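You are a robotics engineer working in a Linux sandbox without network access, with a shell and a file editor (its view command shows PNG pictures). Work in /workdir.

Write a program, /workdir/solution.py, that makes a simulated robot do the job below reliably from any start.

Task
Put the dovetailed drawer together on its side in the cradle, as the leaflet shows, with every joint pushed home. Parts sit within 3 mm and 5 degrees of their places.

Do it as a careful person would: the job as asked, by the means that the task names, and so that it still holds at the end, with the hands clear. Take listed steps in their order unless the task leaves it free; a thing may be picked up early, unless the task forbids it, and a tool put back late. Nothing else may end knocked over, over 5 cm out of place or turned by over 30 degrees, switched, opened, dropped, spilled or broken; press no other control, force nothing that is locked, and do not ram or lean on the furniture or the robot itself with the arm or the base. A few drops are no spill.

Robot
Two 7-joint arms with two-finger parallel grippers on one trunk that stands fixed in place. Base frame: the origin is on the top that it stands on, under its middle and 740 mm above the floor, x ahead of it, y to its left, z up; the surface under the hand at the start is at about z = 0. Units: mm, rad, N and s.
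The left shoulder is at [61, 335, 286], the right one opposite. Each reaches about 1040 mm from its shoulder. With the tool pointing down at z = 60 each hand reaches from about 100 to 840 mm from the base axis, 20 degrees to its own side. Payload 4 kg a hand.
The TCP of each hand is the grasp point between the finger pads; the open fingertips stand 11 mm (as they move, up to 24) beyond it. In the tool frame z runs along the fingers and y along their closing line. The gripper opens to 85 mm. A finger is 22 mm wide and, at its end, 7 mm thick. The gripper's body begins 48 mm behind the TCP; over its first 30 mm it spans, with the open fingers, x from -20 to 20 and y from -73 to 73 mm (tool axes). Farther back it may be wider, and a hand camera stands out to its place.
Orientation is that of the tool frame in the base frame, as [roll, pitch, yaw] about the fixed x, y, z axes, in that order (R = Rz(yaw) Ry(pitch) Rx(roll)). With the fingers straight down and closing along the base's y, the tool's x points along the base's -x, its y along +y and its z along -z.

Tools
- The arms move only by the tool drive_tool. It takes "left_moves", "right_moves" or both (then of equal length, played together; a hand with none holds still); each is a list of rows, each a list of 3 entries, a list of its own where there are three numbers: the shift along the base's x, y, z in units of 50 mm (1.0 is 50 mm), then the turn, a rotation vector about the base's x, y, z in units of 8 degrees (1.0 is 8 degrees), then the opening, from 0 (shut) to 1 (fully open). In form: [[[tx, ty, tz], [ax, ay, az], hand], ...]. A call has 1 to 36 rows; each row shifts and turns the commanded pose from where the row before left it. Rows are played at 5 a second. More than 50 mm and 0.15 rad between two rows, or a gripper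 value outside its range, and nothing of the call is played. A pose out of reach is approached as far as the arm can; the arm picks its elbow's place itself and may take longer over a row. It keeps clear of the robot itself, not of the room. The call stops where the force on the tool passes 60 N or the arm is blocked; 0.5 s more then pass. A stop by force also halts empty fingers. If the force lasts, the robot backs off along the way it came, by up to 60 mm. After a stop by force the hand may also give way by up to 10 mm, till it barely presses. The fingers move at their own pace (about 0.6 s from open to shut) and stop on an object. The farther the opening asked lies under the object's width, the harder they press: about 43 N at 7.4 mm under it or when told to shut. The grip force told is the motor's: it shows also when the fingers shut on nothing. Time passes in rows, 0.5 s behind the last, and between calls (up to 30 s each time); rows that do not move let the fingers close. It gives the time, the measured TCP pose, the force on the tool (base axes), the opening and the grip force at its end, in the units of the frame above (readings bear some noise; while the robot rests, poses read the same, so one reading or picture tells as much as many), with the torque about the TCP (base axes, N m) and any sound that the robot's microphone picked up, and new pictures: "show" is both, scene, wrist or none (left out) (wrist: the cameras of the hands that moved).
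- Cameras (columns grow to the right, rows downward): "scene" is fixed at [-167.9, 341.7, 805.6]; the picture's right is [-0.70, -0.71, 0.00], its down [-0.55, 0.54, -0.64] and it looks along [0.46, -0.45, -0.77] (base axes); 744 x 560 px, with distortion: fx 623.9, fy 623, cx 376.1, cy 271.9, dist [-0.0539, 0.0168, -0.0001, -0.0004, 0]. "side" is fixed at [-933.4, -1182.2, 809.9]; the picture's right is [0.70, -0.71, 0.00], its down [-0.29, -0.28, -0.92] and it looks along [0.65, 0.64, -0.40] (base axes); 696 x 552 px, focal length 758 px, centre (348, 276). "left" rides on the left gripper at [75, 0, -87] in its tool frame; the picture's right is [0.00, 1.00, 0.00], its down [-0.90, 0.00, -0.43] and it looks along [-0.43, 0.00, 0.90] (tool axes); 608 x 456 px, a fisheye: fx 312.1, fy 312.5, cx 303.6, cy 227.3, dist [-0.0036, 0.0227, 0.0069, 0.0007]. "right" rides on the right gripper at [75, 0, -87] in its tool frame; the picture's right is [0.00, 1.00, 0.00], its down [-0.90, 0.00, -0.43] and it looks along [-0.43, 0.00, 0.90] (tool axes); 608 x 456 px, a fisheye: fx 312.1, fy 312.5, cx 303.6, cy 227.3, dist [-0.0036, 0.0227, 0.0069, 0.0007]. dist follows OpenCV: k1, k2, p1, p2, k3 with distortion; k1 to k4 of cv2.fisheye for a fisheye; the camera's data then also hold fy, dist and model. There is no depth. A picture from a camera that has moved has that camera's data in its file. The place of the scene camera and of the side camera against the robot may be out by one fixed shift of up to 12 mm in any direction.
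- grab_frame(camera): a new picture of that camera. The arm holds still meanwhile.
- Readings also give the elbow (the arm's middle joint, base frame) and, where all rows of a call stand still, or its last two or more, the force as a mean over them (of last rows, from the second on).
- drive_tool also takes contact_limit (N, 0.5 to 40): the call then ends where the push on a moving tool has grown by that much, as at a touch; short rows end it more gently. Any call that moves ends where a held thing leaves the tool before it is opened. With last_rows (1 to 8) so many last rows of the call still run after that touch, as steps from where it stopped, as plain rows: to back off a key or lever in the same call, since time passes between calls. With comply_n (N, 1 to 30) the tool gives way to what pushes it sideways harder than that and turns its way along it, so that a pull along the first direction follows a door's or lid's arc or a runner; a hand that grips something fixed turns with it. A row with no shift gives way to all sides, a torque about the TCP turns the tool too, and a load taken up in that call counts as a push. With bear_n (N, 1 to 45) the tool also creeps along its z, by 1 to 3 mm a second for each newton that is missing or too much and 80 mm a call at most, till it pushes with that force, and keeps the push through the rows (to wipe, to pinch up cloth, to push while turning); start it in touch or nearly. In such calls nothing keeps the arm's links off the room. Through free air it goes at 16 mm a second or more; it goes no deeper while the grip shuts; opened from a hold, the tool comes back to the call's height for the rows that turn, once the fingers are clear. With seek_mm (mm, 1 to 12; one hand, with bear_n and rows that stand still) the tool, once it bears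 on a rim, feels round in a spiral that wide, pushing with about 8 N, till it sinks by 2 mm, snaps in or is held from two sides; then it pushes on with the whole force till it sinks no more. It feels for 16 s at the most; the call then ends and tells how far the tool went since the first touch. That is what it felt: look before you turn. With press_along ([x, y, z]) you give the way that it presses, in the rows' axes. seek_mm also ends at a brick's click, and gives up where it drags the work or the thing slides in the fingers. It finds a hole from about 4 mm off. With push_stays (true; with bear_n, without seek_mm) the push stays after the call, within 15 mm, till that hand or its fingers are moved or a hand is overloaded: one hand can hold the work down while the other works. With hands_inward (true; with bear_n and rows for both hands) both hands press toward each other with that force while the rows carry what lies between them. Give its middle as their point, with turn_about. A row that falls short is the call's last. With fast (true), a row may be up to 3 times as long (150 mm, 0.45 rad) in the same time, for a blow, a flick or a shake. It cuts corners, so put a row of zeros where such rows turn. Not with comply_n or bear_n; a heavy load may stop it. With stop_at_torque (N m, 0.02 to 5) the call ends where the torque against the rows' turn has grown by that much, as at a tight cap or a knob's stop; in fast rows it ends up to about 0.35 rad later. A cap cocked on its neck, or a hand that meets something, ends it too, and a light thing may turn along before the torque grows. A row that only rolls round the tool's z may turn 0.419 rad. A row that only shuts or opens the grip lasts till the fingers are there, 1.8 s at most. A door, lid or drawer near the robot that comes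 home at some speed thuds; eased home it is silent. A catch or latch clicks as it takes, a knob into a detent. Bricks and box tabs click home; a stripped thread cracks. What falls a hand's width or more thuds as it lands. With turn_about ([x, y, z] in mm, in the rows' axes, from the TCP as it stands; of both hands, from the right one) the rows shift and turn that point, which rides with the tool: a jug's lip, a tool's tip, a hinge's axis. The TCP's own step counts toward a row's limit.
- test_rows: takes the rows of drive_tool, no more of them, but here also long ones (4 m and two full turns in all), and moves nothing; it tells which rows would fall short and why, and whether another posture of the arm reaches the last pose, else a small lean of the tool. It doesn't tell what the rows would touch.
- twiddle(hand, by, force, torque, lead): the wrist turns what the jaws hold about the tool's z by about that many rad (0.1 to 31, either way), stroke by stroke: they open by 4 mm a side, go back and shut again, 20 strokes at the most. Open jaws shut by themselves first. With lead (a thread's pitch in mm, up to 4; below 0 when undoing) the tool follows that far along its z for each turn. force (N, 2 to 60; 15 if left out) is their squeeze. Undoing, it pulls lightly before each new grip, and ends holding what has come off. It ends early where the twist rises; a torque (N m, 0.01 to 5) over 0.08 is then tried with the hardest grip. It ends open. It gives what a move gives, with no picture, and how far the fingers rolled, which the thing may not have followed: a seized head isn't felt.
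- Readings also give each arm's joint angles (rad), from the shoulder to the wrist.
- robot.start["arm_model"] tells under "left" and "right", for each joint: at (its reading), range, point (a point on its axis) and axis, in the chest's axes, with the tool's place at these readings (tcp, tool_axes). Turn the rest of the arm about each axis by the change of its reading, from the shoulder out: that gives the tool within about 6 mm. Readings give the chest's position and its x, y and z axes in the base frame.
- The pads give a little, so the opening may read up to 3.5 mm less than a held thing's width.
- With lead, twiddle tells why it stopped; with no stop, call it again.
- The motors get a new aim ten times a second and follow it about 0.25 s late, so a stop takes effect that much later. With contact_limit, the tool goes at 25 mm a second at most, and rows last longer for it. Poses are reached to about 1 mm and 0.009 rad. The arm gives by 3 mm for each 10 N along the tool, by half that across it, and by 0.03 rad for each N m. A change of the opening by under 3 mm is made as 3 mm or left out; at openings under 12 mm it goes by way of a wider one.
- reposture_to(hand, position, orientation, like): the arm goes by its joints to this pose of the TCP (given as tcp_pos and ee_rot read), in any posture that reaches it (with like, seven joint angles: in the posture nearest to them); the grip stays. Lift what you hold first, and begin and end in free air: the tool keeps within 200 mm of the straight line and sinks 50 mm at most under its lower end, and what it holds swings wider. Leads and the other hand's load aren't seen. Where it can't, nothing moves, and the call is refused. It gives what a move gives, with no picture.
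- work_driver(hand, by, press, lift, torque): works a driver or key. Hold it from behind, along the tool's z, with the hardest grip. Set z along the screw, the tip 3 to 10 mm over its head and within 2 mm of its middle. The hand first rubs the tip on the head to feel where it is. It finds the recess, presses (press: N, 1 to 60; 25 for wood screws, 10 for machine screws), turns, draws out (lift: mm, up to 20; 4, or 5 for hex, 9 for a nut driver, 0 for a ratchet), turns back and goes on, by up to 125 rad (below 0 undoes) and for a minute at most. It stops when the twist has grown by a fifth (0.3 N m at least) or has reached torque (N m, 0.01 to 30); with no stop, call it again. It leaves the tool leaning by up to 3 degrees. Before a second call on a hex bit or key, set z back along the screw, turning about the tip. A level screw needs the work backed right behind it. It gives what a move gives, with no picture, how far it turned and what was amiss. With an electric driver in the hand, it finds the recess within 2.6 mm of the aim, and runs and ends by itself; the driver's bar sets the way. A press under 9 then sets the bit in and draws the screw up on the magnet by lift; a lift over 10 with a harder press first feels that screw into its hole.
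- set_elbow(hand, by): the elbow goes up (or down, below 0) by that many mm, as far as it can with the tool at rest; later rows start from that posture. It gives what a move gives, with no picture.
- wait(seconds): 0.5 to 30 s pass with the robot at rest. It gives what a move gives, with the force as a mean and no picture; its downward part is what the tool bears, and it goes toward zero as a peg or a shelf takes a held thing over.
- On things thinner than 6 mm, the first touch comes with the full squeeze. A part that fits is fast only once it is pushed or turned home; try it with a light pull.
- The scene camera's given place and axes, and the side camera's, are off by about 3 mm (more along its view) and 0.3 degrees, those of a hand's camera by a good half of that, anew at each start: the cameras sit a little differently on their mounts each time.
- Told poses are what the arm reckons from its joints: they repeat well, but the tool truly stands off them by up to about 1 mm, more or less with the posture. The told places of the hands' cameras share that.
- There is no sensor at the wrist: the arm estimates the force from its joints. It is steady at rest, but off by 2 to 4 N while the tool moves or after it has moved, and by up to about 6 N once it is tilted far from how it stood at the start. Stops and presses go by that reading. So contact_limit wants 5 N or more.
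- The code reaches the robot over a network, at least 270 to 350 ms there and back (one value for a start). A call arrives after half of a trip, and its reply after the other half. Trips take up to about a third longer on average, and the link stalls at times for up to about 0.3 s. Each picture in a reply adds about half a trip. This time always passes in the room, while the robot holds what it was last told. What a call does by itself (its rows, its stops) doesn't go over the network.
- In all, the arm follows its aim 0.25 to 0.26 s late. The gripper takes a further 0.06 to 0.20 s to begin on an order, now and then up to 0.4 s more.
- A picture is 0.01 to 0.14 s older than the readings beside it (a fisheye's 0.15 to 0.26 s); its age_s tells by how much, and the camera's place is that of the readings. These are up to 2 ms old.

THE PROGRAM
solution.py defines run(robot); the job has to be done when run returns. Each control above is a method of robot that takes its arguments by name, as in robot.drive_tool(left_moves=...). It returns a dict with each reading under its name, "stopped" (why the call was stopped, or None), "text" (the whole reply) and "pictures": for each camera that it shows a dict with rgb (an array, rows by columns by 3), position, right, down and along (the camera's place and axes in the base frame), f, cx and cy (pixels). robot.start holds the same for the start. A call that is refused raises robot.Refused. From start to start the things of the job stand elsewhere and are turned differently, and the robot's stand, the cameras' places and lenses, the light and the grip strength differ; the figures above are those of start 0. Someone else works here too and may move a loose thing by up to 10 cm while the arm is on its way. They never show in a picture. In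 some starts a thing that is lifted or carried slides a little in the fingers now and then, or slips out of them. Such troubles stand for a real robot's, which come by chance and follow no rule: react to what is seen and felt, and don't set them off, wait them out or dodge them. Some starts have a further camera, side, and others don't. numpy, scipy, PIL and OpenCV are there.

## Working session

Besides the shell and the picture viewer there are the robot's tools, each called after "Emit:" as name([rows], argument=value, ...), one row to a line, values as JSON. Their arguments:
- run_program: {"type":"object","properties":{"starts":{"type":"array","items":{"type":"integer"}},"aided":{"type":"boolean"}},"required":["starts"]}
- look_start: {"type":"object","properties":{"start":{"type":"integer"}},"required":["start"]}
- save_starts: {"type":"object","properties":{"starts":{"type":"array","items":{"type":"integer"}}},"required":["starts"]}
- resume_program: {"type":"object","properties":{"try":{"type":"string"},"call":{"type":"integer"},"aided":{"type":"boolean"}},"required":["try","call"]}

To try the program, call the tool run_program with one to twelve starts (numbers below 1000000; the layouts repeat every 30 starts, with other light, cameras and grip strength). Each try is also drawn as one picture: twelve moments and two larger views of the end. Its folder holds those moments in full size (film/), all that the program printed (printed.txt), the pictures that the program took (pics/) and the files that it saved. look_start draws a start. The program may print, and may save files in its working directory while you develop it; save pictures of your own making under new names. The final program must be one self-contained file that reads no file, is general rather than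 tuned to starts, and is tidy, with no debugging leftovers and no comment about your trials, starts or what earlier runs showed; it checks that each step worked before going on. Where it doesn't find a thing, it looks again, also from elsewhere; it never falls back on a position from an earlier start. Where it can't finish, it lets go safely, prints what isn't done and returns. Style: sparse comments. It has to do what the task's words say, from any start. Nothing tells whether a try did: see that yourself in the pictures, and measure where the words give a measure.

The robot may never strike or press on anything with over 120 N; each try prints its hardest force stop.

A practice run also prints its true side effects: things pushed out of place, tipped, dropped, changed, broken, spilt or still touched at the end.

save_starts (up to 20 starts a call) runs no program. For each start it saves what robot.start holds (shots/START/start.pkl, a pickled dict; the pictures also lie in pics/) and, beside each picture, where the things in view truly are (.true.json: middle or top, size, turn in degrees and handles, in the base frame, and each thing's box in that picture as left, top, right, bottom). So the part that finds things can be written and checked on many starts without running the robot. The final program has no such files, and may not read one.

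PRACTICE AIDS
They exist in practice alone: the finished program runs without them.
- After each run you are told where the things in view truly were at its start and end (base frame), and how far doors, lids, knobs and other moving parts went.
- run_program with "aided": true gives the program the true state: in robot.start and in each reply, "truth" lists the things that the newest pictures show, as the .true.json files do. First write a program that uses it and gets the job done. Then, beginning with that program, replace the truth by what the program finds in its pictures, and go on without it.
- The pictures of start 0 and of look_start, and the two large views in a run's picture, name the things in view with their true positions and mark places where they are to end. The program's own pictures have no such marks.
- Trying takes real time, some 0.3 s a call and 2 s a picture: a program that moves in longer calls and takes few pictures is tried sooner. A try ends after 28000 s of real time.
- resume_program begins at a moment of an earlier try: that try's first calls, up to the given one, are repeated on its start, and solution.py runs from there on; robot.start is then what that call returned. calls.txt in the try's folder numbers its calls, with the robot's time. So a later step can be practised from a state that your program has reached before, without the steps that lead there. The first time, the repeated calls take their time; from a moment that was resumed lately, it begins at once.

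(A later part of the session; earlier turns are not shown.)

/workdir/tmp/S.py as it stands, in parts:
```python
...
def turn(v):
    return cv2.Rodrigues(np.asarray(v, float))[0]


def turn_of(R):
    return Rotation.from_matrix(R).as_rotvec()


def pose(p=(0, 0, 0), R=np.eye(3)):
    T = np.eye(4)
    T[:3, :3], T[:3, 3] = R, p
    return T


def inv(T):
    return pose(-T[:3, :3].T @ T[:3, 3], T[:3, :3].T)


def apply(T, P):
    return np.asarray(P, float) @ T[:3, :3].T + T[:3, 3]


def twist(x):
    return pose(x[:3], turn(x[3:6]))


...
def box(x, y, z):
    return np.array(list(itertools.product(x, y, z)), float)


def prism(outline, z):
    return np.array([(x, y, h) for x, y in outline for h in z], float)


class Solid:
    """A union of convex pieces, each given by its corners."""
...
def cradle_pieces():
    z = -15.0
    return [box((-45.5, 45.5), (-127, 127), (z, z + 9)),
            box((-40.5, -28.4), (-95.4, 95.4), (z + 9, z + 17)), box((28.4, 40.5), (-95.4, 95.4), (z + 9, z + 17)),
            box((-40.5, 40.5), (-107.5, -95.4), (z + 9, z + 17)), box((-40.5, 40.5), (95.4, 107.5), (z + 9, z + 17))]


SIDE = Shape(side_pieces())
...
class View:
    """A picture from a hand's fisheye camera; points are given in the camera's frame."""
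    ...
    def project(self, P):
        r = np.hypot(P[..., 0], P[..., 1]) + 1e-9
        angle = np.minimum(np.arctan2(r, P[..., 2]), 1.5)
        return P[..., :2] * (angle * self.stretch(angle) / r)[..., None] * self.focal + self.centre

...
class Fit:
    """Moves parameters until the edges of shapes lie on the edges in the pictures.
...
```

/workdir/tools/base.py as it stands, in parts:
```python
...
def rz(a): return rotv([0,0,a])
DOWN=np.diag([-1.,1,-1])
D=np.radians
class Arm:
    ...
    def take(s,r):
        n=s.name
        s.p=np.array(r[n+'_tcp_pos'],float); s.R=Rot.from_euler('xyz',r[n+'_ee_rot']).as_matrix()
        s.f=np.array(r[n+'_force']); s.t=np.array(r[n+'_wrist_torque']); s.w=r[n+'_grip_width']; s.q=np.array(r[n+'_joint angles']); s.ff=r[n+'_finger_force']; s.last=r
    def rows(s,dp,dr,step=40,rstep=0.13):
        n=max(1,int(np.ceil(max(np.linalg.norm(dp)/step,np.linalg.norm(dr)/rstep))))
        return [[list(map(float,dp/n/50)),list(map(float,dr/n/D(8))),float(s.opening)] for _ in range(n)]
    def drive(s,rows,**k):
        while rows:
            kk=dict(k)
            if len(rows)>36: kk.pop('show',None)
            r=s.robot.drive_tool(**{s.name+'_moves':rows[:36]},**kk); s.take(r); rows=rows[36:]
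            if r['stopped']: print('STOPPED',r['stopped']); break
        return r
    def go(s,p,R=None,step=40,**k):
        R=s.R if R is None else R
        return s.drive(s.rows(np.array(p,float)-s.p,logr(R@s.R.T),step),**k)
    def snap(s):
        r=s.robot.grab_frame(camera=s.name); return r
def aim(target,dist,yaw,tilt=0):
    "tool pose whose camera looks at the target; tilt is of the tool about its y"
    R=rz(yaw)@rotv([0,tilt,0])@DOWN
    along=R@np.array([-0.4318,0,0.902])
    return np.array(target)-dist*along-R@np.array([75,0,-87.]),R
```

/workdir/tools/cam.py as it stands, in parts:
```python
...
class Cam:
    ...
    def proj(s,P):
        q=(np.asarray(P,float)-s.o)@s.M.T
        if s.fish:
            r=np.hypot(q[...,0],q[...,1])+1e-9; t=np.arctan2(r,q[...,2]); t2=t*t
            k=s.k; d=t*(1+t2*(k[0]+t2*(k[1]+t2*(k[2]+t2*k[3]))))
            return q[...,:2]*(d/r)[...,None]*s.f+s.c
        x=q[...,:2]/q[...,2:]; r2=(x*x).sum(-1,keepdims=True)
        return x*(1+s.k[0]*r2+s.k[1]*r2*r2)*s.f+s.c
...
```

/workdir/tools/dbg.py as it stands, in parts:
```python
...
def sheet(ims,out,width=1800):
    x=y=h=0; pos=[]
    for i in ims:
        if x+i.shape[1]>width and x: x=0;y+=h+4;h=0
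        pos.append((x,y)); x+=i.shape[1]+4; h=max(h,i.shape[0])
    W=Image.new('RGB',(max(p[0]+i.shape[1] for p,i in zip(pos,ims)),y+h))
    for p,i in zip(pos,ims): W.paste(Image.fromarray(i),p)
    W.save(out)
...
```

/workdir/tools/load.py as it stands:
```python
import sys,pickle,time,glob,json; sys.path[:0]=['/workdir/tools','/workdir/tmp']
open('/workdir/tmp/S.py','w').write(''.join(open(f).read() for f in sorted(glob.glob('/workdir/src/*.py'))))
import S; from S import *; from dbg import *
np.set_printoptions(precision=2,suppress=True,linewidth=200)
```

View /workdir/tmp/a.png

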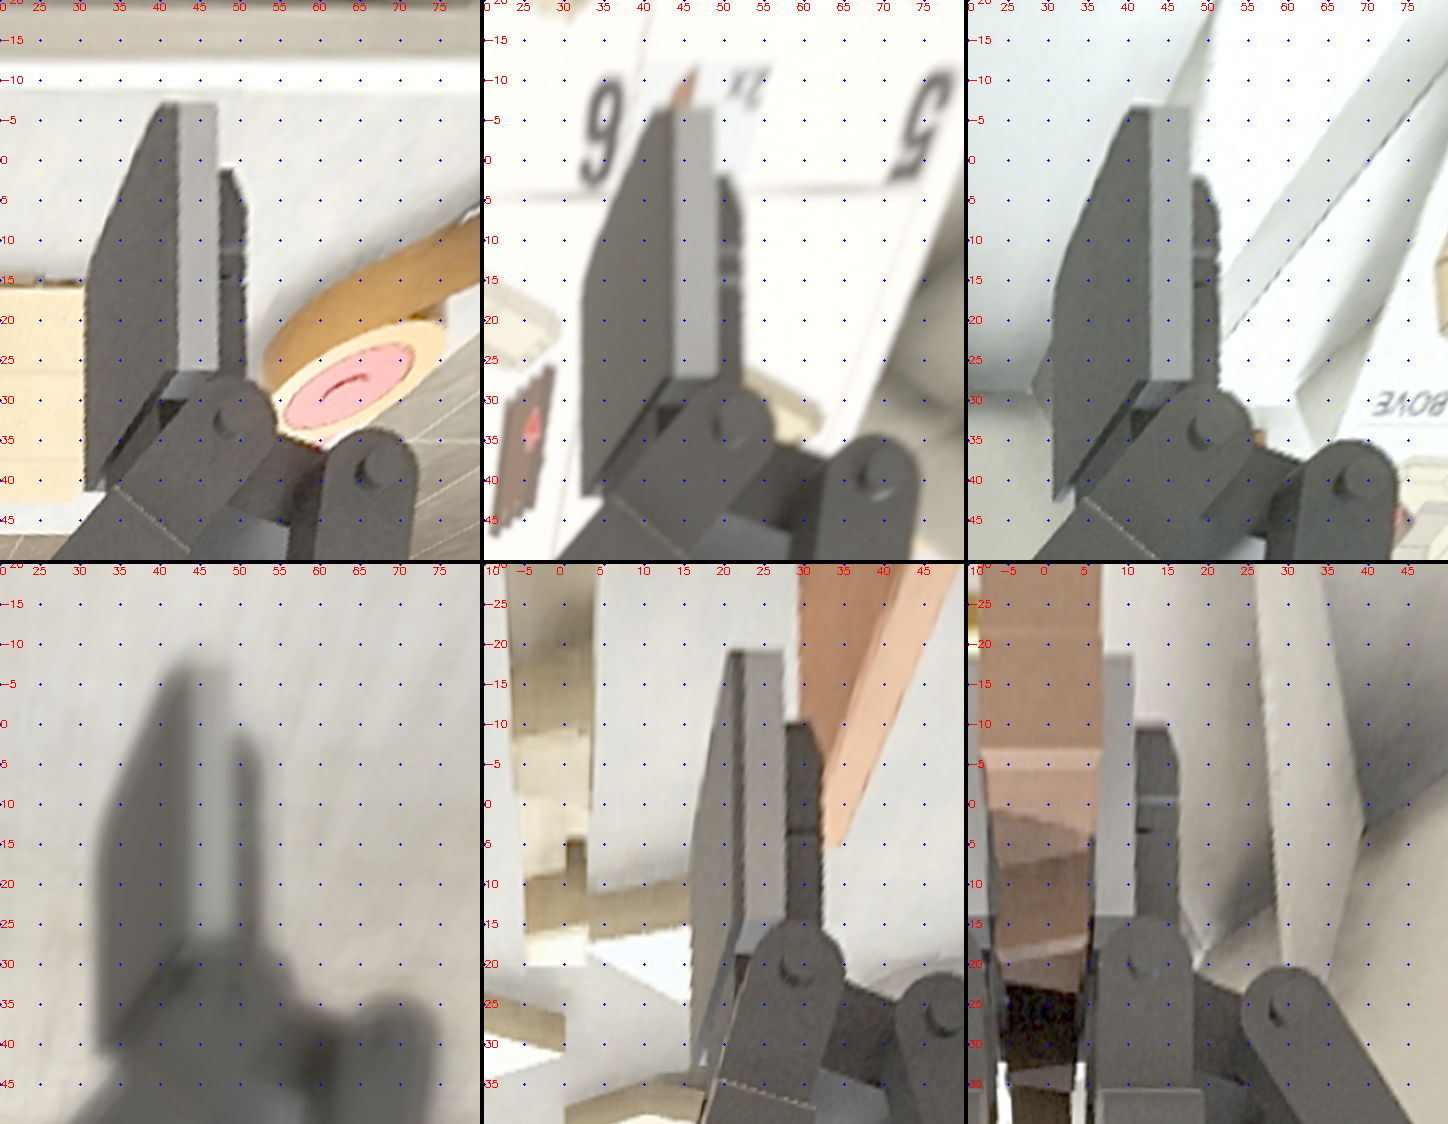

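```bash
cd /workdir; cat > tools/t2.py <<'E'
from load import *
for r in('003','004'):
  for s in pickle.load(open(f'runs/{r}_start0/shots.pkl','rb'))[:13]:
    M=inv(pose(s[2],s[3]))@View(s[4]).told
    print(s[1],M[:3,3],1000*turn_of(M[:3,:3]),s[4]['position'] if r=='003' else '')
E
python3 tools/t2.py
```

```text
right [ 75.36   0.15 -87.68] [-348.76 -345.63 1541.18] [ 89.8 -80.3 292.4]
right [ 75.79  -0.49 -87.62] [-354.34 -349.29 1541.95] [150.2 -80.3 166.4]
right [ 75.58  -0.24 -87.45] [-353.77 -348.91 1541.49] [159.3 -10.4 147.4]
right [ 75.63   0.71 -87.65] [-348.17 -349.02 1542.4 ] [ 158.9 -149.8  148.4]
right [ 75.64   0.32 -87.63] [-348.05 -348.9  1542.33] [144.5 -79.3 287.2]
right [ 75.3    0.38 -88.  ] [-348.86 -352.13 1542.48] [220.2 -70.6 148.3]
right [ 74.2    0.83 -87.61] [-347.33 -345.99 1544.16] [ 219.  -164.2  157.5]
right [ 76.     0.09 -87.5 ] [-349.08 -349.11 1539.64] [144.9 -78.2 338.3]
right [ 76.6    1.11 -87.4 ] [-346.88 -351.92 1541.71] [ 176.4 -271.6  274.6]
right [ 75.25   0.64 -88.3 ] [-343.02 -350.47 1541.05] [ 154.1 -434.6  337.4]
right [ 75.58   0.33 -88.05] [-348.6  -348.55 1542.37] [ 106.2 -434.2  238.4]
left [ 75.12  -0.23 -87.78] [-347.66 -352.11 1541.92] [305.7 119.7 255.4]
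left [ 75.45  -0.38 -87.5 ] [-349.46 -350.56 1543.75] [327.1  71.6 254.6]
left [ 74.88  -0.53 -87.7 ] [-350.91 -348.9  1542.25] 
left [ 74.65  -0.5  -87.68] [-350.32 -348.13 1542.07] 
left [ 73.99  -0.66 -87.55] [-348.19 -347.47 1542.99] 
right [ 74.45   0.08 -87.6 ] [-349.43 -348.74 1543.14] 
right [ 74.98   0.31 -87.53] [-348.81 -350.78 1541.55] 
right [ 74.59   0.64 -87.45] [-349.68 -348.52 1541.78] 
right [ 74.94   0.64 -87.44] [-350.03 -349.44 1541.87] 
left [ 76.04  -0.02 -87.85] [-348.49 -349.44 1542.34] 
left [ 76.12   0.11 -87.5 ] [-349.81 -350.75 1542.08] 
right [ 74.88   0.64 -87.42] [-349.15 -352.76 1541.05] 
right [ 75.     0.54 -87.52] [-349.16 -351.76 1540.55] 
right [ 74.38   0.51 -87.33] [-349.18 -349.59 1542.67] 
right [ 74.79   0.5  -87.24] [-349.25 -348.67 1542.15] 
```

```bash
cd /workdir; cat > tools/e1.py <<'E'
def run(robot):
    np.set_printoptions(precision=2,suppress=True,linewidth=200)
    L=Arm(robot,'left',robot.start); R=Arm(robot,'right',robot.start)
    R.go([350,-150,300])
    P,Rg=aim([220,-80,21],150,D(8))
    R.go(P,Rg)
    log=[]; cmd=np.zeros(6)
    def step(dp,dr=(0,0,0),**k):
        cmd[:3]+=dp; cmd[3:]+=dr
        R.drive(R.rows(np.array(dp,float),np.array(dr,float)),**k); p1=R.p.copy()
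        r=R.snap(); R.take(robot.wait(seconds=0.5))
        log.append((cmd.copy(),p1,R.p.copy(),R.R.copy(),r['pictures']['right']))
    step([0,0,0])
    for i in range(8): step([0.2,0,0])
    for i in range(5): step([-0.2,0,0])
    for i in range(3): step([0,0.3,0])
    for i in range(3): step([0,0,1])
    for i in range(2): step([0,0,10])
    for i in range(2): step([0,0,-10])
    for i in range(6): step([0,0,0],[0,0,0.002])
    for i in range(2): step([0,0,5])
    step([0,0,0],[0,0,0.03]); step([0,0,0],[0,0,-0.03])
    for i in range(3): step([0,0,0],[0,0.003,0])
    step([5,5,0]); step([-5,-5,0]); step([5,5,0]); step([-5,-5,0])
    pickle.dump(log,open('log.pkl','wb'))
E
cat tools/base.py tools/e1.py > solution.py; cat > tools/t2.py <<'E'
from load import *
log=pickle.load(open(sorted(glob.glob('runs/*/log.pkl'))[-1],'rb'))
M0=pose([75,0,-87.6],turn([-.349,-.349,1.5427]))
cr=Solid(cradle_pieces())
ref=None
print('cmd | seen | camtold | tcp told  (pos ; mrad)')
for cmd,p1,p,R,pic in log:
    v=View(pic); T0=pose([220,-80,15])
    lay=lambda x:[(v,SIDE,inv(v.told)@T0@twist(x),[(cr,inv(v.told)@T0@twist(x))])]
    f=Fit(lay,[3,3,3,.01,.01,.01])
    seen=T0@inv(lay(f.x)[0][2])@inv(M0); ct=v.told@inv(M0); tt=pose(p,R)
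    if ref is None: ref=seen,ct,tt
    out='%s %s'%(np.round(cmd[:3],1),np.round(1000*cmd[3:]))
    for A,B in zip((seen,ct,tt),ref):
        tip=np.array([0,0,40.])
        out+=' | '+' '.join('%5.2f'%a for a in apply(A,tip)-apply(B,tip)-cmd[:3]-np.cross(cmd[3:],B[:3,:3]@tip))+' ;'+' '.join('%4.1f'%a for a in 1000*(turn_of(A[:3,:3]@B[:3,:3].T)-cmd[3:]))
    print(out)
E
```

```text
(no output)
```

Emit:
run_program(starts=[0], aided=true)

```text
start 0: the program ran to its end; ended at 118 s after 125 calls; force stops 0; side effects: none; picture: runs/006_start0/film.png
truly, at the start (base frame, mm): drawer front middle [370.0, 121.0, 60.0], turned 49.0 degrees; drawer back middle [241.0, 146.0, 68.0], turned 3.0 degrees; drawer bottom middle [256.0, -271.0, 60.0], turned 20.0 degrees; divider middle [141.0, 141.0, 60.0], turned 3.0 degrees; divider middle [191.0, 143.0, 60.0], turned 3.0 degrees; upper drawer side middle [172.0, -435.0, 6.0], turned 102.0 degrees; drawer leaflet middle [533.0, -220.0, 133.0], turned -97.0 degrees; carton leaflet middle [531.0, 255.0, 133.0], turned 90.0 degrees; panel block middle [256.0, -273.0, 15.0], turned -70.0 degrees; board rest middle [270.0, -375.0, 7.0], turned -90.0 degrees; slim diamond middle [370.0, 275.0, 10.0], turned -83.0 degrees; lower drawer side middle [220.0, -80.0, 15.0], turned -90.0 degrees; slim diamond middle [370.0, 370.0, 10.0], turned -99.0 degrees; slim diamond middle [275.0, 322.0, 10.0], turned -86.0 degrees; slotted block middle [166.0, 142.0, 15.0], turned 3.0 degrees; slim diamond middle [180.0, 275.0, 10.0], turned -96.0 degrees
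truly, at the end (base frame, mm): drawer front middle [370.0, 121.0, 60.0], turned 49.0 degrees; drawer back middle [241.0, 146.0, 68.0], turned 3.0 degrees; drawer bottom middle [256.0, -271.0, 60.0], turned 20.0 degrees; divider middle [141.0, 141.0, 60.0], turned 3.0 degrees; divider middle [191.0, 143.0, 60.0], turned 3.0 degrees; upper drawer side middle [172.0, -435.0, 6.0], turned 102.0 degrees; lower drawer side middle [220.0, -80.0, 15.0], turned -90.0 degrees; panel block middle [256.0, -273.0, 15.0], turned -70.0 degrees; slotted block middle [166.0, 142.0, 15.0], turned 3.0 degrees; board rest middle [270.0, -375.0, 7.0], turned -90.0 degrees; carton leaflet middle [531.0, 255.0, 133.0], turned 90.0 degrees; drawer leaflet middle [533.0, -220.0, 133.0], turned -97.0 degrees; slim diamond middle [180.0, 275.0, 10.0], turned -96.0 degrees; slim diamond middle [370.0, 275.0, 10.0], turned -83.0 degrees; slim diamond middle [275.0, 322.0, 10.0], turned -86.0 degrees; slim diamond middle [370.0, 370.0, 10.0], turned -99.0 degrees
```

```bash
cd /workdir; python3 tools/t2.py
```

```text
cmd | seen | camtold | tcp told  (pos ; mrad)
[0. 0. 0.] [0. 0. 0.] |  0.00  0.00  0.00 ; 0.0  0.0  0.0 |  0.00  0.00  0.00 ; 0.0  0.0  0.0 |  0.00  0.00  0.00 ; 0.0  0.0  0.0
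[0.2 0.  0. ] [0. 0. 0.] | -0.20  0.00 -0.05 ;-0.7  0.8 -0.3 | -0.22 -0.01 -0.11 ;-0.1  0.1  0.0 | -0.20  0.00  0.00 ; 0.0  0.0  0.0
[0.4 0.  0. ] [0. 0. 0.] | -0.44 -0.04  0.00 ; 0.2  0.8  0.2 | -0.41 -0.01 -0.11 ;-0.1  0.1  0.0 | -0.40  0.00  0.00 ; 0.0  0.0  0.0
[0.6 0.  0. ] [0. 0. 0.] |  0.05  0.74 -0.15 ;-0.9 -0.6 -0.2 | -0.20  0.46  0.24 ;-0.4  0.8  0.1 |  0.10  0.70  0.20 ; 0.0  0.0  0.0
[0.8 0.  0. ] [0. 0. 0.] | -0.09  0.74 -0.12 ;-0.8 -1.2 -0.3 | -0.38  0.46  0.25 ;-0.4  0.6  0.1 | -0.10  0.70  0.20 ; 0.0  0.0  0.0
[1. 0. 0.] [0. 0. 0.] |  0.87  0.44 -0.06 ; 4.4  6.3 -13.1 |  0.35  0.16 -0.03 ;-0.2  0.4 -0.3 |  0.50  0.00  0.10 ; 0.0  0.0  0.0
[1.2 0.  0. ] [0. 0. 0.] |  0.20  0.04 -0.08 ;-0.2 -1.0  0.1 |  0.03  0.06 -0.04 ;-0.2  0.5 -0.2 |  0.30  0.10  0.10 ; 0.0  0.0  0.0
[1.4 0.  0. ] [0. 0. 0.] | -0.01  0.04 -0.09 ;-0.4 -1.0  0.0 | -0.18  0.06 -0.05 ;-0.2  0.6 -0.2 |  0.10  0.00  0.10 ; 0.0  0.0  0.0
[1.6 0.  0. ] [0. 0. 0.] | -0.21  0.02 -0.08 ;-0.1 -0.9  0.2 | -0.38  0.05 -0.05 ;-0.3  0.6 -0.2 | -0.10  0.00  0.10 ; 0.0  0.0  0.0
[1.4 0.  0. ] [0. 0. 0.] | -0.01  0.04 -0.09 ;-0.3 -0.8  0.0 | -0.18  0.06 -0.05 ;-0.2  0.6 -0.2 |  0.10  0.10  0.10 ; 0.0  0.0  0.0
[1.2 0.  0. ] [0. 0. 0.] |  0.20  0.04 -0.09 ;-0.5 -0.4 -0.0 |  0.03  0.06 -0.05 ;-0.2  0.6 -0.2 |  0.30  0.00  0.10 ; 0.0  0.0  0.0
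[1. 0. 0.] [0. 0. 0.] |  0.40  0.03 -0.09 ;-0.3 -0.7  0.1 |  0.23  0.06 -0.05 ;-0.2  0.6 -0.2 |  0.50  0.00  0.10 ; 0.0  0.0  0.0
[0.8 0.  0. ] [0. 0. 0.] |  0.60  0.03 -0.10 ;-0.3 -0.9  0.1 |  0.44  0.04 -0.04 ;-0.3  0.5 -0.2 |  0.70  0.00  0.10 ; 0.0  0.0  0.0
[0.6 0.  0. ] [0. 0. 0.] |  0.09  0.81 -0.11 ;-0.4 -0.5  0.0 | -0.16  0.59 -0.14 ;-0.2  0.5  0.1 |  0.10  0.70  0.20 ; 0.0  0.0  0.0
[0.6 0.3 0. ] [0. 0. 0.] |  0.11  0.46 -0.16 ;-0.5 -1.3 -0.1 | -0.17  0.19 -0.14 ;-0.2  0.5  0.2 |  0.10  0.40  0.20 ; 0.0  0.0  0.0
[0.6 0.6 0. ] [0. 0. 0.] |  0.09  0.14 -0.14 ;-0.5 -0.5 -0.1 | -0.17 -0.11 -0.14 ;-0.2  0.6  0.1 |  0.10  0.10  0.20 ; 0.0  0.0  0.0
[0.6 0.9 0. ] [0. 0. 0.] |  0.10 -0.15 -0.14 ;-0.5 -0.9 -0.1 | -0.17 -0.41 -0.14 ;-0.2  0.5  0.1 |  0.10 -0.20  0.20 ; 0.0  0.0  0.0
[0.6 0.9 1. ] [0. 0. 0.] |  0.24 -0.13 -0.10 ;-0.4 -1.5 -0.1 | -0.09 -0.21 -0.15 ;-0.2  0.7  0.2 |  0.10 -0.30  0.10 ; 0.0  0.0  0.0
[0.6 0.9 2. ] [0. 0. 0.] |  0.20 -0.17 -0.10 ;-0.1 -2.0  0.1 |  0.06 -0.56 -0.13 ;-0.2  0.4 -0.4 |  0.30 -0.10  0.20 ; 0.0  0.0  0.0
[0.6 0.9 3. ] [0. 0. 0.] |  0.22 -0.15 -0.09 ; 0.4 -0.6 -0.1 | -0.03 -0.10 -0.12 ;-0.0  0.2  0.0 | -0.10 -0.20  0.10 ; 0.0  0.0  0.0
[ 0.6  0.9 13. ] [0. 0. 0.] | -0.30  0.22 -0.41 ;-0.8  1.1  0.3 | -0.43 -0.21 -0.52 ;-0.2  0.2  0.1 | -0.20 -0.10 -0.20 ; 0.0  0.0  0.0
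[ 0.6  0.9 23. ] [0. 0. 0.] | -0.43  0.13 -0.00 ;-0.9  0.4 -0.4 | -0.41 -0.50 -0.41 ; 0.1  0.1 -0.2 | -0.30 -0.40 -0.20 ; 0.0  0.0  0.0
[ 0.6  0.9 13. ] [0. 0. 0.] | -0.39  0.32 -0.18 ;-1.5  2.2  0.5 | -0.55 -0.12 -0.33 ;-0.2  0.4 -0.0 | -0.30  0.30 -0.10 ; 0.0  0.0  0.0
[0.6 0.9 3. ] [0. 0. 0.] | -0.24  0.11 -0.73 ;-0.8 -0.4  0.0 | -0.33 -0.19 -0.78 ;-0.5  1.0 -0.3 | -0.10  0.30 -0.10 ; 0.0  0.0  0.0
[0.6 0.9 3. ] [0. 0. 2.] | -0.22  0.22 -0.48 ;-0.5 -1.0 -1.9 | -0.27 -0.14 -0.64 ;-0.1  0.6 -2.4 | -0.10  0.30 -0.10 ; 0.0  0.0 -2.0
[0.6 0.9 3. ] [0. 0. 4.] | -0.14  0.18 -0.51 ;-0.7 -0.9  4.4 | -0.46  0.03 -0.64 ;-0.2  0.6  4.7 | -0.09  0.25 -0.10 ;-1.2 -0.2  5.0
[0.6 0.9 3. ] [0. 0. 6.] | -0.19  0.18 -0.54 ;-0.4 -0.8  2.6 | -0.45  0.03 -0.64 ;-0.2  0.5  2.8 | -0.09  0.25 -0.10 ;-1.2 -0.2  3.0
[0.6 0.9 3. ] [0. 0. 8.] | -0.18  0.18 -0.53 ;-0.6 -0.5  0.5 | -0.45  0.03 -0.63 ;-0.2  0.4  0.8 |  0.01  0.25 -0.10 ;-1.2 -0.2  1.0
[0.6 0.9 3. ] [ 0.  0. 10.] | -0.17  0.19 -0.55 ;-0.8 -0.4 -1.6 | -0.45  0.03 -0.64 ;-0.2  0.4 -1.3 | -0.09  0.25 -0.10 ;-1.2 -0.2 -1.0
[0.6 0.9 3. ] [ 0.  0. 12.] | -0.18  0.18 -0.54 ;-0.8 -0.2 -3.6 | -0.45  0.03 -0.63 ;-0.2  0.4 -3.2 | -0.09  0.25 -0.10 ;-1.2 -0.2 -3.0
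[0.6 0.9 8. ] [ 0.  0. 12.] |  0.12  0.77 -0.35 ; 0.7 -0.7 -2.7 | -0.04  0.65 -0.63 ; 0.1  0.4 -3.5 |  0.21  0.55 -0.10 ;-1.2 -0.2 -3.0
[ 0.6  0.9 13. ] [ 0.  0. 12.] | -0.18  0.57 -0.15 ;-0.6  2.1 -3.8 | -0.41  0.29 -0.51 ;-0.4  0.1 -3.5 | -0.29  0.35 -0.10 ;-1.2 -0.2 -3.0
[ 0.6  0.9 13. ] [ 0.  0. 42.] |  0.18 -0.03 -0.22 ;-0.7 10.8  0.1 | -0.08 -0.20 -0.47 ;-1.8 10.1 -0.9 |  0.35 -0.01  0.20 ;-2.6  8.7 -1.0
[ 0.6  0.9 13. ] [ 0.  0. 12.] |  0.25  0.51 -0.34 ; 0.6  7.0  4.1 | -0.01  0.18 -0.56 ; 2.0  6.5  4.4 |  0.34  0.28  0.00 ; 2.1  6.4  4.0
[ 0.6  0.9 13. ] [ 0.  3. 12.] |  0.30  0.54 -0.40 ; 0.5  4.5  3.8 |  0.11  0.19 -0.56 ; 2.1  3.5  4.5 |  0.46  0.28  0.00 ; 2.1  3.4  4.0
[ 0.6  0.9 13. ] [ 0.  6. 12.] |  0.40  0.54 -0.39 ; 0.6  1.4  3.9 |  0.13  0.20 -0.56 ; 2.1  0.5  4.6 |  0.58  0.28  0.00 ; 2.1  0.4  4.0
[ 0.6  0.9 13. ] [ 0.  9. 12.] |  0.33  0.49 -0.35 ;-6.2  4.3  3.4 |  0.10  0.02 -0.36 ;-3.9  3.4  4.5 |  0.46  0.13  0.00 ;-4.0  3.5  4.0
[ 5.6  5.9 13. ] [ 0.  9. 12.] | -0.06  0.13 -0.44 ;-6.1  3.5  4.2 | -0.06 -0.39 -0.39 ;-4.0  3.9  4.5 |  0.16 -0.27 -0.20 ;-4.0  3.5  4.0
[ 0.6  0.9 13. ] [ 0.  9. 12.] |  0.26  0.21 -0.47 ;-6.4  5.0  4.3 |  0.14 -0.02 -0.54 ;-4.2  3.1  4.5 |  0.36  0.23 -0.40 ;-4.0  3.5  4.0
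[ 5.6  5.9 13. ] [ 0.  9. 12.] |  0.19  0.45 -0.34 ;-5.6  5.7  3.8 |  0.13 -0.12 -0.60 ;-4.2  3.9  4.5 |  0.16  0.23 -0.20 ;-4.0  3.5  4.0
[ 0.6  0.9 13. ] [ 0.  9. 12.] | -0.29 -0.27 -0.61 ;-5.3  3.3  4.8 | -0.25 -0.50 -0.63 ;-4.0  3.0  4.5 | -0.04 -0.07 -0.30 ;-4.0  3.5  4.0
```

```bash
cd /workdir; cat > tools/e1.py <<'E'
def run(robot):
    np.set_printoptions(precision=2,suppress=True,linewidth=200)
    L=Arm(robot,'left',robot.start); R=Arm(robot,'right',robot.start)
    R.go([350,-150,300])
    P,Rg=np.array([220,-80,150.]),rz(D(20))@DOWN
    R.go(P,Rg)
    log=[]; cmd=np.zeros(6)
    def step(dp,dr=(0,0,0),**k):
        cmd[:3]+=dp; cmd[3:]+=dr
        R.drive(R.rows(np.array(dp,float),np.array(dr,float))+R.rows(np.zeros(3),np.zeros(3))*2,**k)
        log.append((cmd.copy(),R.p.copy(),R.R.copy(),R.q.copy(),R.last['right_ee_rot']))
    step([0,0,0])
    for a in np.eye(3):
        for i in range(30): step(0.15*a)
    for i in range(15): step([0,0,-0.15])
    for a in np.eye(3):
        for i in range(20): step([0,0,0],0.0015*a)
    for i in range(10): step([0,0,0],[0,0,-0.0015])
    pickle.dump(log,open('log.pkl','wb'))
E
cat tools/base.py tools/e1.py > solution.py; cat > tools/t2.py <<'E'
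from load import *
log=pickle.load(open(sorted(glob.glob('runs/*/log.pkl'))[-1],'rb'))
c0,p0,R0,q0,e0=log[0]; last=None
for c,p,R,q,e in log:
    r=turn_of(R@R0.T)
    if last is None or np.abs(p-last[0]).max()>0.25 or np.abs(r-last[1]).max()>0.003:
        print(c[:3],1000*c[3:],'->',p,np.round(1000*r),np.round(np.degrees(e),1),np.round(np.degrees(q-q0)*10).astype(int))
        last=p,r
E
```

```text
(no output)
```

Emit:
run_program(starts=[0], aided=true)

```text
start 0: the program ran to its end; ended at 253 s after 178 calls; force stops 0; side effects: none; picture: runs/007_start0/film.png
truly, at the start (base frame, mm): drawer front middle [370.0, 121.0, 60.0], turned 49.0 degrees; drawer back middle [241.0, 146.0, 68.0], turned 3.0 degrees; drawer bottom middle [256.0, -271.0, 60.0], turned 20.0 degrees; divider middle [141.0, 141.0, 60.0], turned 3.0 degrees; divider middle [191.0, 143.0, 60.0], turned 3.0 degrees; upper drawer side middle [172.0, -435.0, 6.0], turned 102.0 degrees; drawer leaflet middle [533.0, -220.0, 133.0], turned -97.0 degrees; carton leaflet middle [531.0, 255.0, 133.0], turned 90.0 degrees; panel block middle [256.0, -273.0, 15.0], turned -70.0 degrees; board rest middle [270.0, -375.0, 7.0], turned -90.0 degrees; slim diamond middle [370.0, 275.0, 10.0], turned -83.0 degrees; lower drawer side middle [220.0, -80.0, 15.0], turned -90.0 degrees; slim diamond middle [370.0, 370.0, 10.0], turned -99.0 degrees; slim diamond middle [275.0, 322.0, 10.0], turned -86.0 degrees; slotted block middle [166.0, 142.0, 15.0], turned 3.0 degrees; slim diamond middle [180.0, 275.0, 10.0], turned -96.0 degrees
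truly, at the end (base frame, mm): drawer front middle [370.0, 121.0, 60.0], turned 49.0 degrees; drawer back middle [241.0, 146.0, 68.0], turned 3.0 degrees; drawer bottom middle [256.0, -271.0, 60.0], turned 20.0 degrees; divider middle [141.0, 141.0, 60.0], turned 3.0 degrees; divider middle [191.0, 143.0, 60.0], turned 3.0 degrees; upper drawer side middle [172.0, -435.0, 6.0], turned 102.0 degrees; lower drawer side middle [220.0, -80.0, 15.0], turned -90.0 degrees; panel block middle [256.0, -273.0, 15.0], turned -70.0 degrees; slotted block middle [166.0, 142.0, 15.0], turned 3.0 degrees; carton leaflet middle [531.0, 255.0, 133.0], turned 90.0 degrees; board rest middle [270.0, -375.0, 7.0], turned -90.0 degrees; drawer leaflet middle [533.0, -220.0, 133.0], turned -97.0 degrees; slim diamond middle [370.0, 275.0, 10.0], turned -83.0 degrees; slim diamond middle [180.0, 275.0, 10.0], turned -96.0 degrees; slim diamond middle [370.0, 370.0, 10.0], turned -99.0 degrees; slim diamond middle [275.0, 322.0, 10.0], turned -86.0 degrees
```

```bash
cd /workdir; python3 tools/t2.py
```

```text
[0. 0. 0.] [0. 0. 0.] -> [220.  -80.  149.7] [0. 0. 0.] [ 179.9   -0.3 -160. ] [0 0 0 0 0 0 0]
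[0.15 0.   0.  ] [0. 0. 0.] -> [220.4 -79.8 150. ] [0. 0. 0.] [ 179.9   -0.3 -160. ] [ 1  0  1 -1  0  1  1]
[1.2 0.  0. ] [0. 0. 0.] -> [221.4 -79.6 150.1] [0. 0. 0.] [ 179.9   -0.3 -160. ] [ 0  0  1 -1  1  1  2]
[2.1 0.  0. ] [0. 0. 0.] -> [222.2 -80.5 149.6] [0. 0. 0.] [ 179.9   -0.3 -160. ] [-2  1  1 -1  1  1  3]
[2.4 0.  0. ] [0. 0. 0.] -> [222.9 -79.6 149.9] [0. 0. 0.] [ 179.9   -0.3 -160. ] [-1  2  2 -3  1  2  3]
[4.2 0.  0. ] [0. 0. 0.] -> [223.3 -80.5 149.8] [0. 0. 0.] [ 179.9   -0.3 -160. ] [-3  2  1 -2  2  2  5]
[4.5  0.15 0.  ] [0. 0. 0.] -> [224.3 -79.6 149.6] [0. 0. 0.] [ 179.9   -0.3 -160. ] [-2  3  2 -4  2  3  5]
[4.5  1.05 0.  ] [0. 0. 0.] -> [223.3 -78.9 149.8] [ 1. -2.  0.] [ 179.9   -0.2 -160. ] [ 0  3  3 -4  2  3  4]
[4.5  2.25 0.  ] [0. 0. 0.] -> [224.1 -78.4 149.9] [0. 0. 0.] [ 179.9   -0.3 -160. ] [ 1  4  4 -6  3  4  4]
[4.5  3.15 0.  ] [0. 0. 0.] -> [223.2 -77.5 149.9] [ 1. -2.  0.] [ 179.9   -0.2 -160. ] [ 3  3  5 -6  2  3  3]
[4.5  4.35 0.  ] [0. 0. 0.] -> [224.  -76.7 149.8] [0. 0. 0.] [ 179.9   -0.3 -160. ] [ 4  5  6 -8  3  4  3]
[4.5 4.5 0.9] [0. 0. 0.] -> [224.1 -76.9 150.8] [ 1. -2.  0.] [ 179.9   -0.2 -160. ] [ 3  4  4 -8  1  6  4]
[4.5  4.5  2.25] [0. 0. 0.] -> [223.8 -77.  151.2] [0. 0. 0.] [ 179.9   -0.3 -160. ] [ 2  3  3 -8  1  6  4]
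[4.5  4.5  2.85] [0. 0. 0.] -> [223.9 -76.9 152.2] [ 1. -2.  0.] [ 179.9   -0.2 -160. ] [ 1  2  1 -9 -1  8  6]
[4.5  4.5  4.35] [0. 0. 0.] -> [223.8 -77.  152.9] [ 1. -2.  0.] [ 179.9   -0.2 -160. ] [  0   2  -1 -10  -2   9   7]
[4.5  4.5  3.75] [0. 0. 0.] -> [223.6 -76.8 151.9] [0. 0. 0.] [ 179.9   -0.3 -160. ] [ 1  2  1 -9 -1  8  6]
[4.5  4.5  2.25] [0. 0. 0.] -> [223.8 -77.  150.9] [0. 0. 0.] [ 179.9   -0.3 -160. ] [ 3  3  3 -8  1  6  4]
[4.5  4.5  2.25] [4.5 0.  0. ] -> [223.8 -77.1 151. ] [ 7. -7. -0.] [ 179.7    0.2 -160. ] [ 0 -1  2 -4  3  0  2]
[4.5  4.5  2.25] [7.5 0.  0. ] -> [223.9 -76.9 151.1] [13. -2. -1.] [ 179.2    0.  -160. ] [-6  1 -2 -4  2 -2  6]
[4.5  4.5  2.25] [16.5  0.   0. ] -> [223.9 -76.9 151.1] [19. -7. -1.] [ 179.     0.4 -160. ] [-9 -3 -3  1  4 -9  3]
[4.5  4.5  2.25] [19.5  0.   0. ] -> [223.9 -77.  151. ] [25. -2. -1.] [ 178.6    0.2 -160. ] [-16  -1  -6   2   3 -11   8]
[4.5  4.5  2.25] [28.5  0.   0. ] -> [223.9 -77.1 151.1] [31. -8.  0.] [ 178.4    0.7 -160. ] [-18  -5  -8   6   6 -17   5]
[4.5  4.5  2.25] [30.   1.5  0. ] -> [223.9 -77.2 151. ] [37. -0. -1.] [ 177.9    0.4 -160. ] [-25  -2 -11   7   5 -20   9]
[4.5  4.5  2.25] [30.  6.  0.] -> [223.9 -77.1 151. ] [31.  5. -0.] [ 178.1    0.  -160. ] [-22   2 -10   3   2 -14  12]
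[4.5  4.5  2.25] [30.  13.5  0. ] -> [224.  -77.2 151. ] [37. 11. -1.] [ 177.7   -0.2 -160. ] [-29   4 -13   4   1 -17  16]
[4.5  4.5  2.25] [30. 18.  0.] -> [224.1 -77.1 150.9] [31. 18. -0.] [ 177.9   -0.7 -160. ] [-28   7 -12  -1  -2 -10  18]
[4.5  4.5  2.25] [30.  25.5  0. ] -> [224.1 -77.2 150.9] [38. 24. -1.] [ 177.4   -0.9 -160. ] [-33  10 -15   0  -3 -13  22]
[4.5  4.5  2.25] [30. 30.  0.] -> [224.2 -77.1 150.9] [32. 29. -2.] [ 177.6   -1.3 -160. ] [-32  13 -13  -4  -5  -7  25]
[4.5  4.5  2.25] [30.  30.   7.5] -> [224.2 -77.1 150.9] [32. 30.  7.] [ 177.6   -1.3 -159.5] [-32  14 -15  -5  -4  -6  28]
[4.5  4.5  2.25] [30. 30. 15.] -> [224.2 -77.1 150.8] [32. 30. 16.] [ 177.6   -1.3 -159. ] [-32  16 -16  -5  -3  -5  32]
[4.5  4.5  2.25] [30. 30. 24.] -> [224.  -77.2 151.4] [32. 30. 25.] [ 177.6   -1.3 -158.5] [-32  16 -18  -5  -3  -3  36]
[4.5  4.5  2.25] [30.  30.  19.5] -> [224.  -77.3 151.4] [32. 30. 16.] [ 177.6   -1.3 -159. ] [-32  15 -17  -5  -4  -4  33]
```

```bash
cd /workdir; python3 - <<'E'
s=open('src/b_parts.py').read()
s+='''

# ---------------------------------------------------------------- the hand, in its tool frame

def finger_advance(width):
    """How much farther out the fingers stand at this opening than when wide open."""
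    return np.sqrt(57.0 ** 2 - (width / 2 - 7.2) ** 2) - 44.7


def pad_pieces(width):
    outline = [(x * a, z + finger_advance(width)) for x, z in ((11, -27), (11, 7), (7, 11)) for a in (1, -1)]
    return [np.array([(x, side * (width / 2 + y), z) for x, z in outline for y in across])
            for side in (1, -1) for across in [(0.0, 5.8)]]


def hand_pieces(width):
    w, a = width / 2, finger_advance(width)
    pieces = pad_pieces(width)
    for side in (1, -1):
        link = [(14, w - 1, a - 27), (14, w + 14, a - 26), (14, w + 31, a - 33), (14, max(w + 33, 66), -62),
                (20, w - 4, a - 46), (20, 4, -80), (20, 60, -100), (20, w + 12, a - 44)]
        pieces += [box((-8, 8), (side * (w + 5), side * (w + 12)), (a - 27, a)),
                   np.array([(s * x, side * y, z) for x, y, z in link for s in (1, -1)])]
    ring = [(np.cos(t), np.sin(t)) for t in np.arange(12) * np.pi / 6]
    pieces.append(np.vstack([box((-19, 19), (-38, 38), (-72, -100)), prism(np.multiply(ring, 39), (-100, -140))]))
    return pieces


WRIST_PIECES = [prism([(47 * np.cos(t), 47 * np.sin(t)) for t in np.arange(12) * np.pi / 6], (-140, -330)),
                box((30, 108), (-23, 23), (-130, -76)), box((30, 95), (-48, 48), (-205, -155))]
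'''
open('src/b_parts.py','w').write(s)
E
cat > tools/t2.py <<'E'
from load import *
M0=pose([75.1,0,-87.6],turn([-.349,-.349,1.5427]))
def wire(im,proj,pieces,col=(255,0,0),scale=1):
    for p in pieces:
        h=ConvexHull(p)
        for i,others in enumerate(h.neighbors):
            for j in others[others>i]:
                if h.equations[i,:3]@h.equations[j,:3]>0.999: continue
                a,b=p[np.intersect1d(h.simplices[i],h.simplices[j])]
                uv=(proj(np.linspace(a,b,12))+0.5)*scale-0.5
                cv2.polylines(im,[np.round(uv*16).astype(np.int32)],False,col,1,cv2.LINE_AA,4)
if __name__=='__main__':
  s4=pickle.load(open('runs/004_start0/shots.pkl','rb'))
  ims=[]
  for k,w in((0,85.3),(7,42.5),(2,12)):
    v=View(s4[k][4]); im=cv2.resize((255*(v.rgb/255)**.6).astype(np.uint8),None,fx=1.5,fy=1.5)
    wire(im,lambda P:v.project(apply(inv(M0),P)),hand_pieces(w),scale=1.5); ims.append(im[360:])
  from cam import Cam
  for s in (6,23,29):
    st=pickle.load(open(f'shots/{s}/start.pkl','rb')); c=Cam(st['pictures']['scene']); im=cv2.resize(c.rgb,None,fx=2,fy=2)
    h='left' if s==6 else 'right'
    T=pose(st[h+'_tcp_pos'],Rotation.from_euler('xyz',st[h+'_ee_rot']).as_matrix())
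    wire(im,lambda P:c.proj(apply(T,P)),hand_pieces(85)+WRIST_PIECES,scale=2)
    u=(c.proj(apply(T,[0,0,-100]))*2).astype(int); ims.append(im[max(0,u[1]-350):u[1]+330,max(0,u[0]-250):u[0]+340])
  sheet(ims,'tmp/a.png',1840)
E
python3 tools/t2.py
```

```text
(no output)
```

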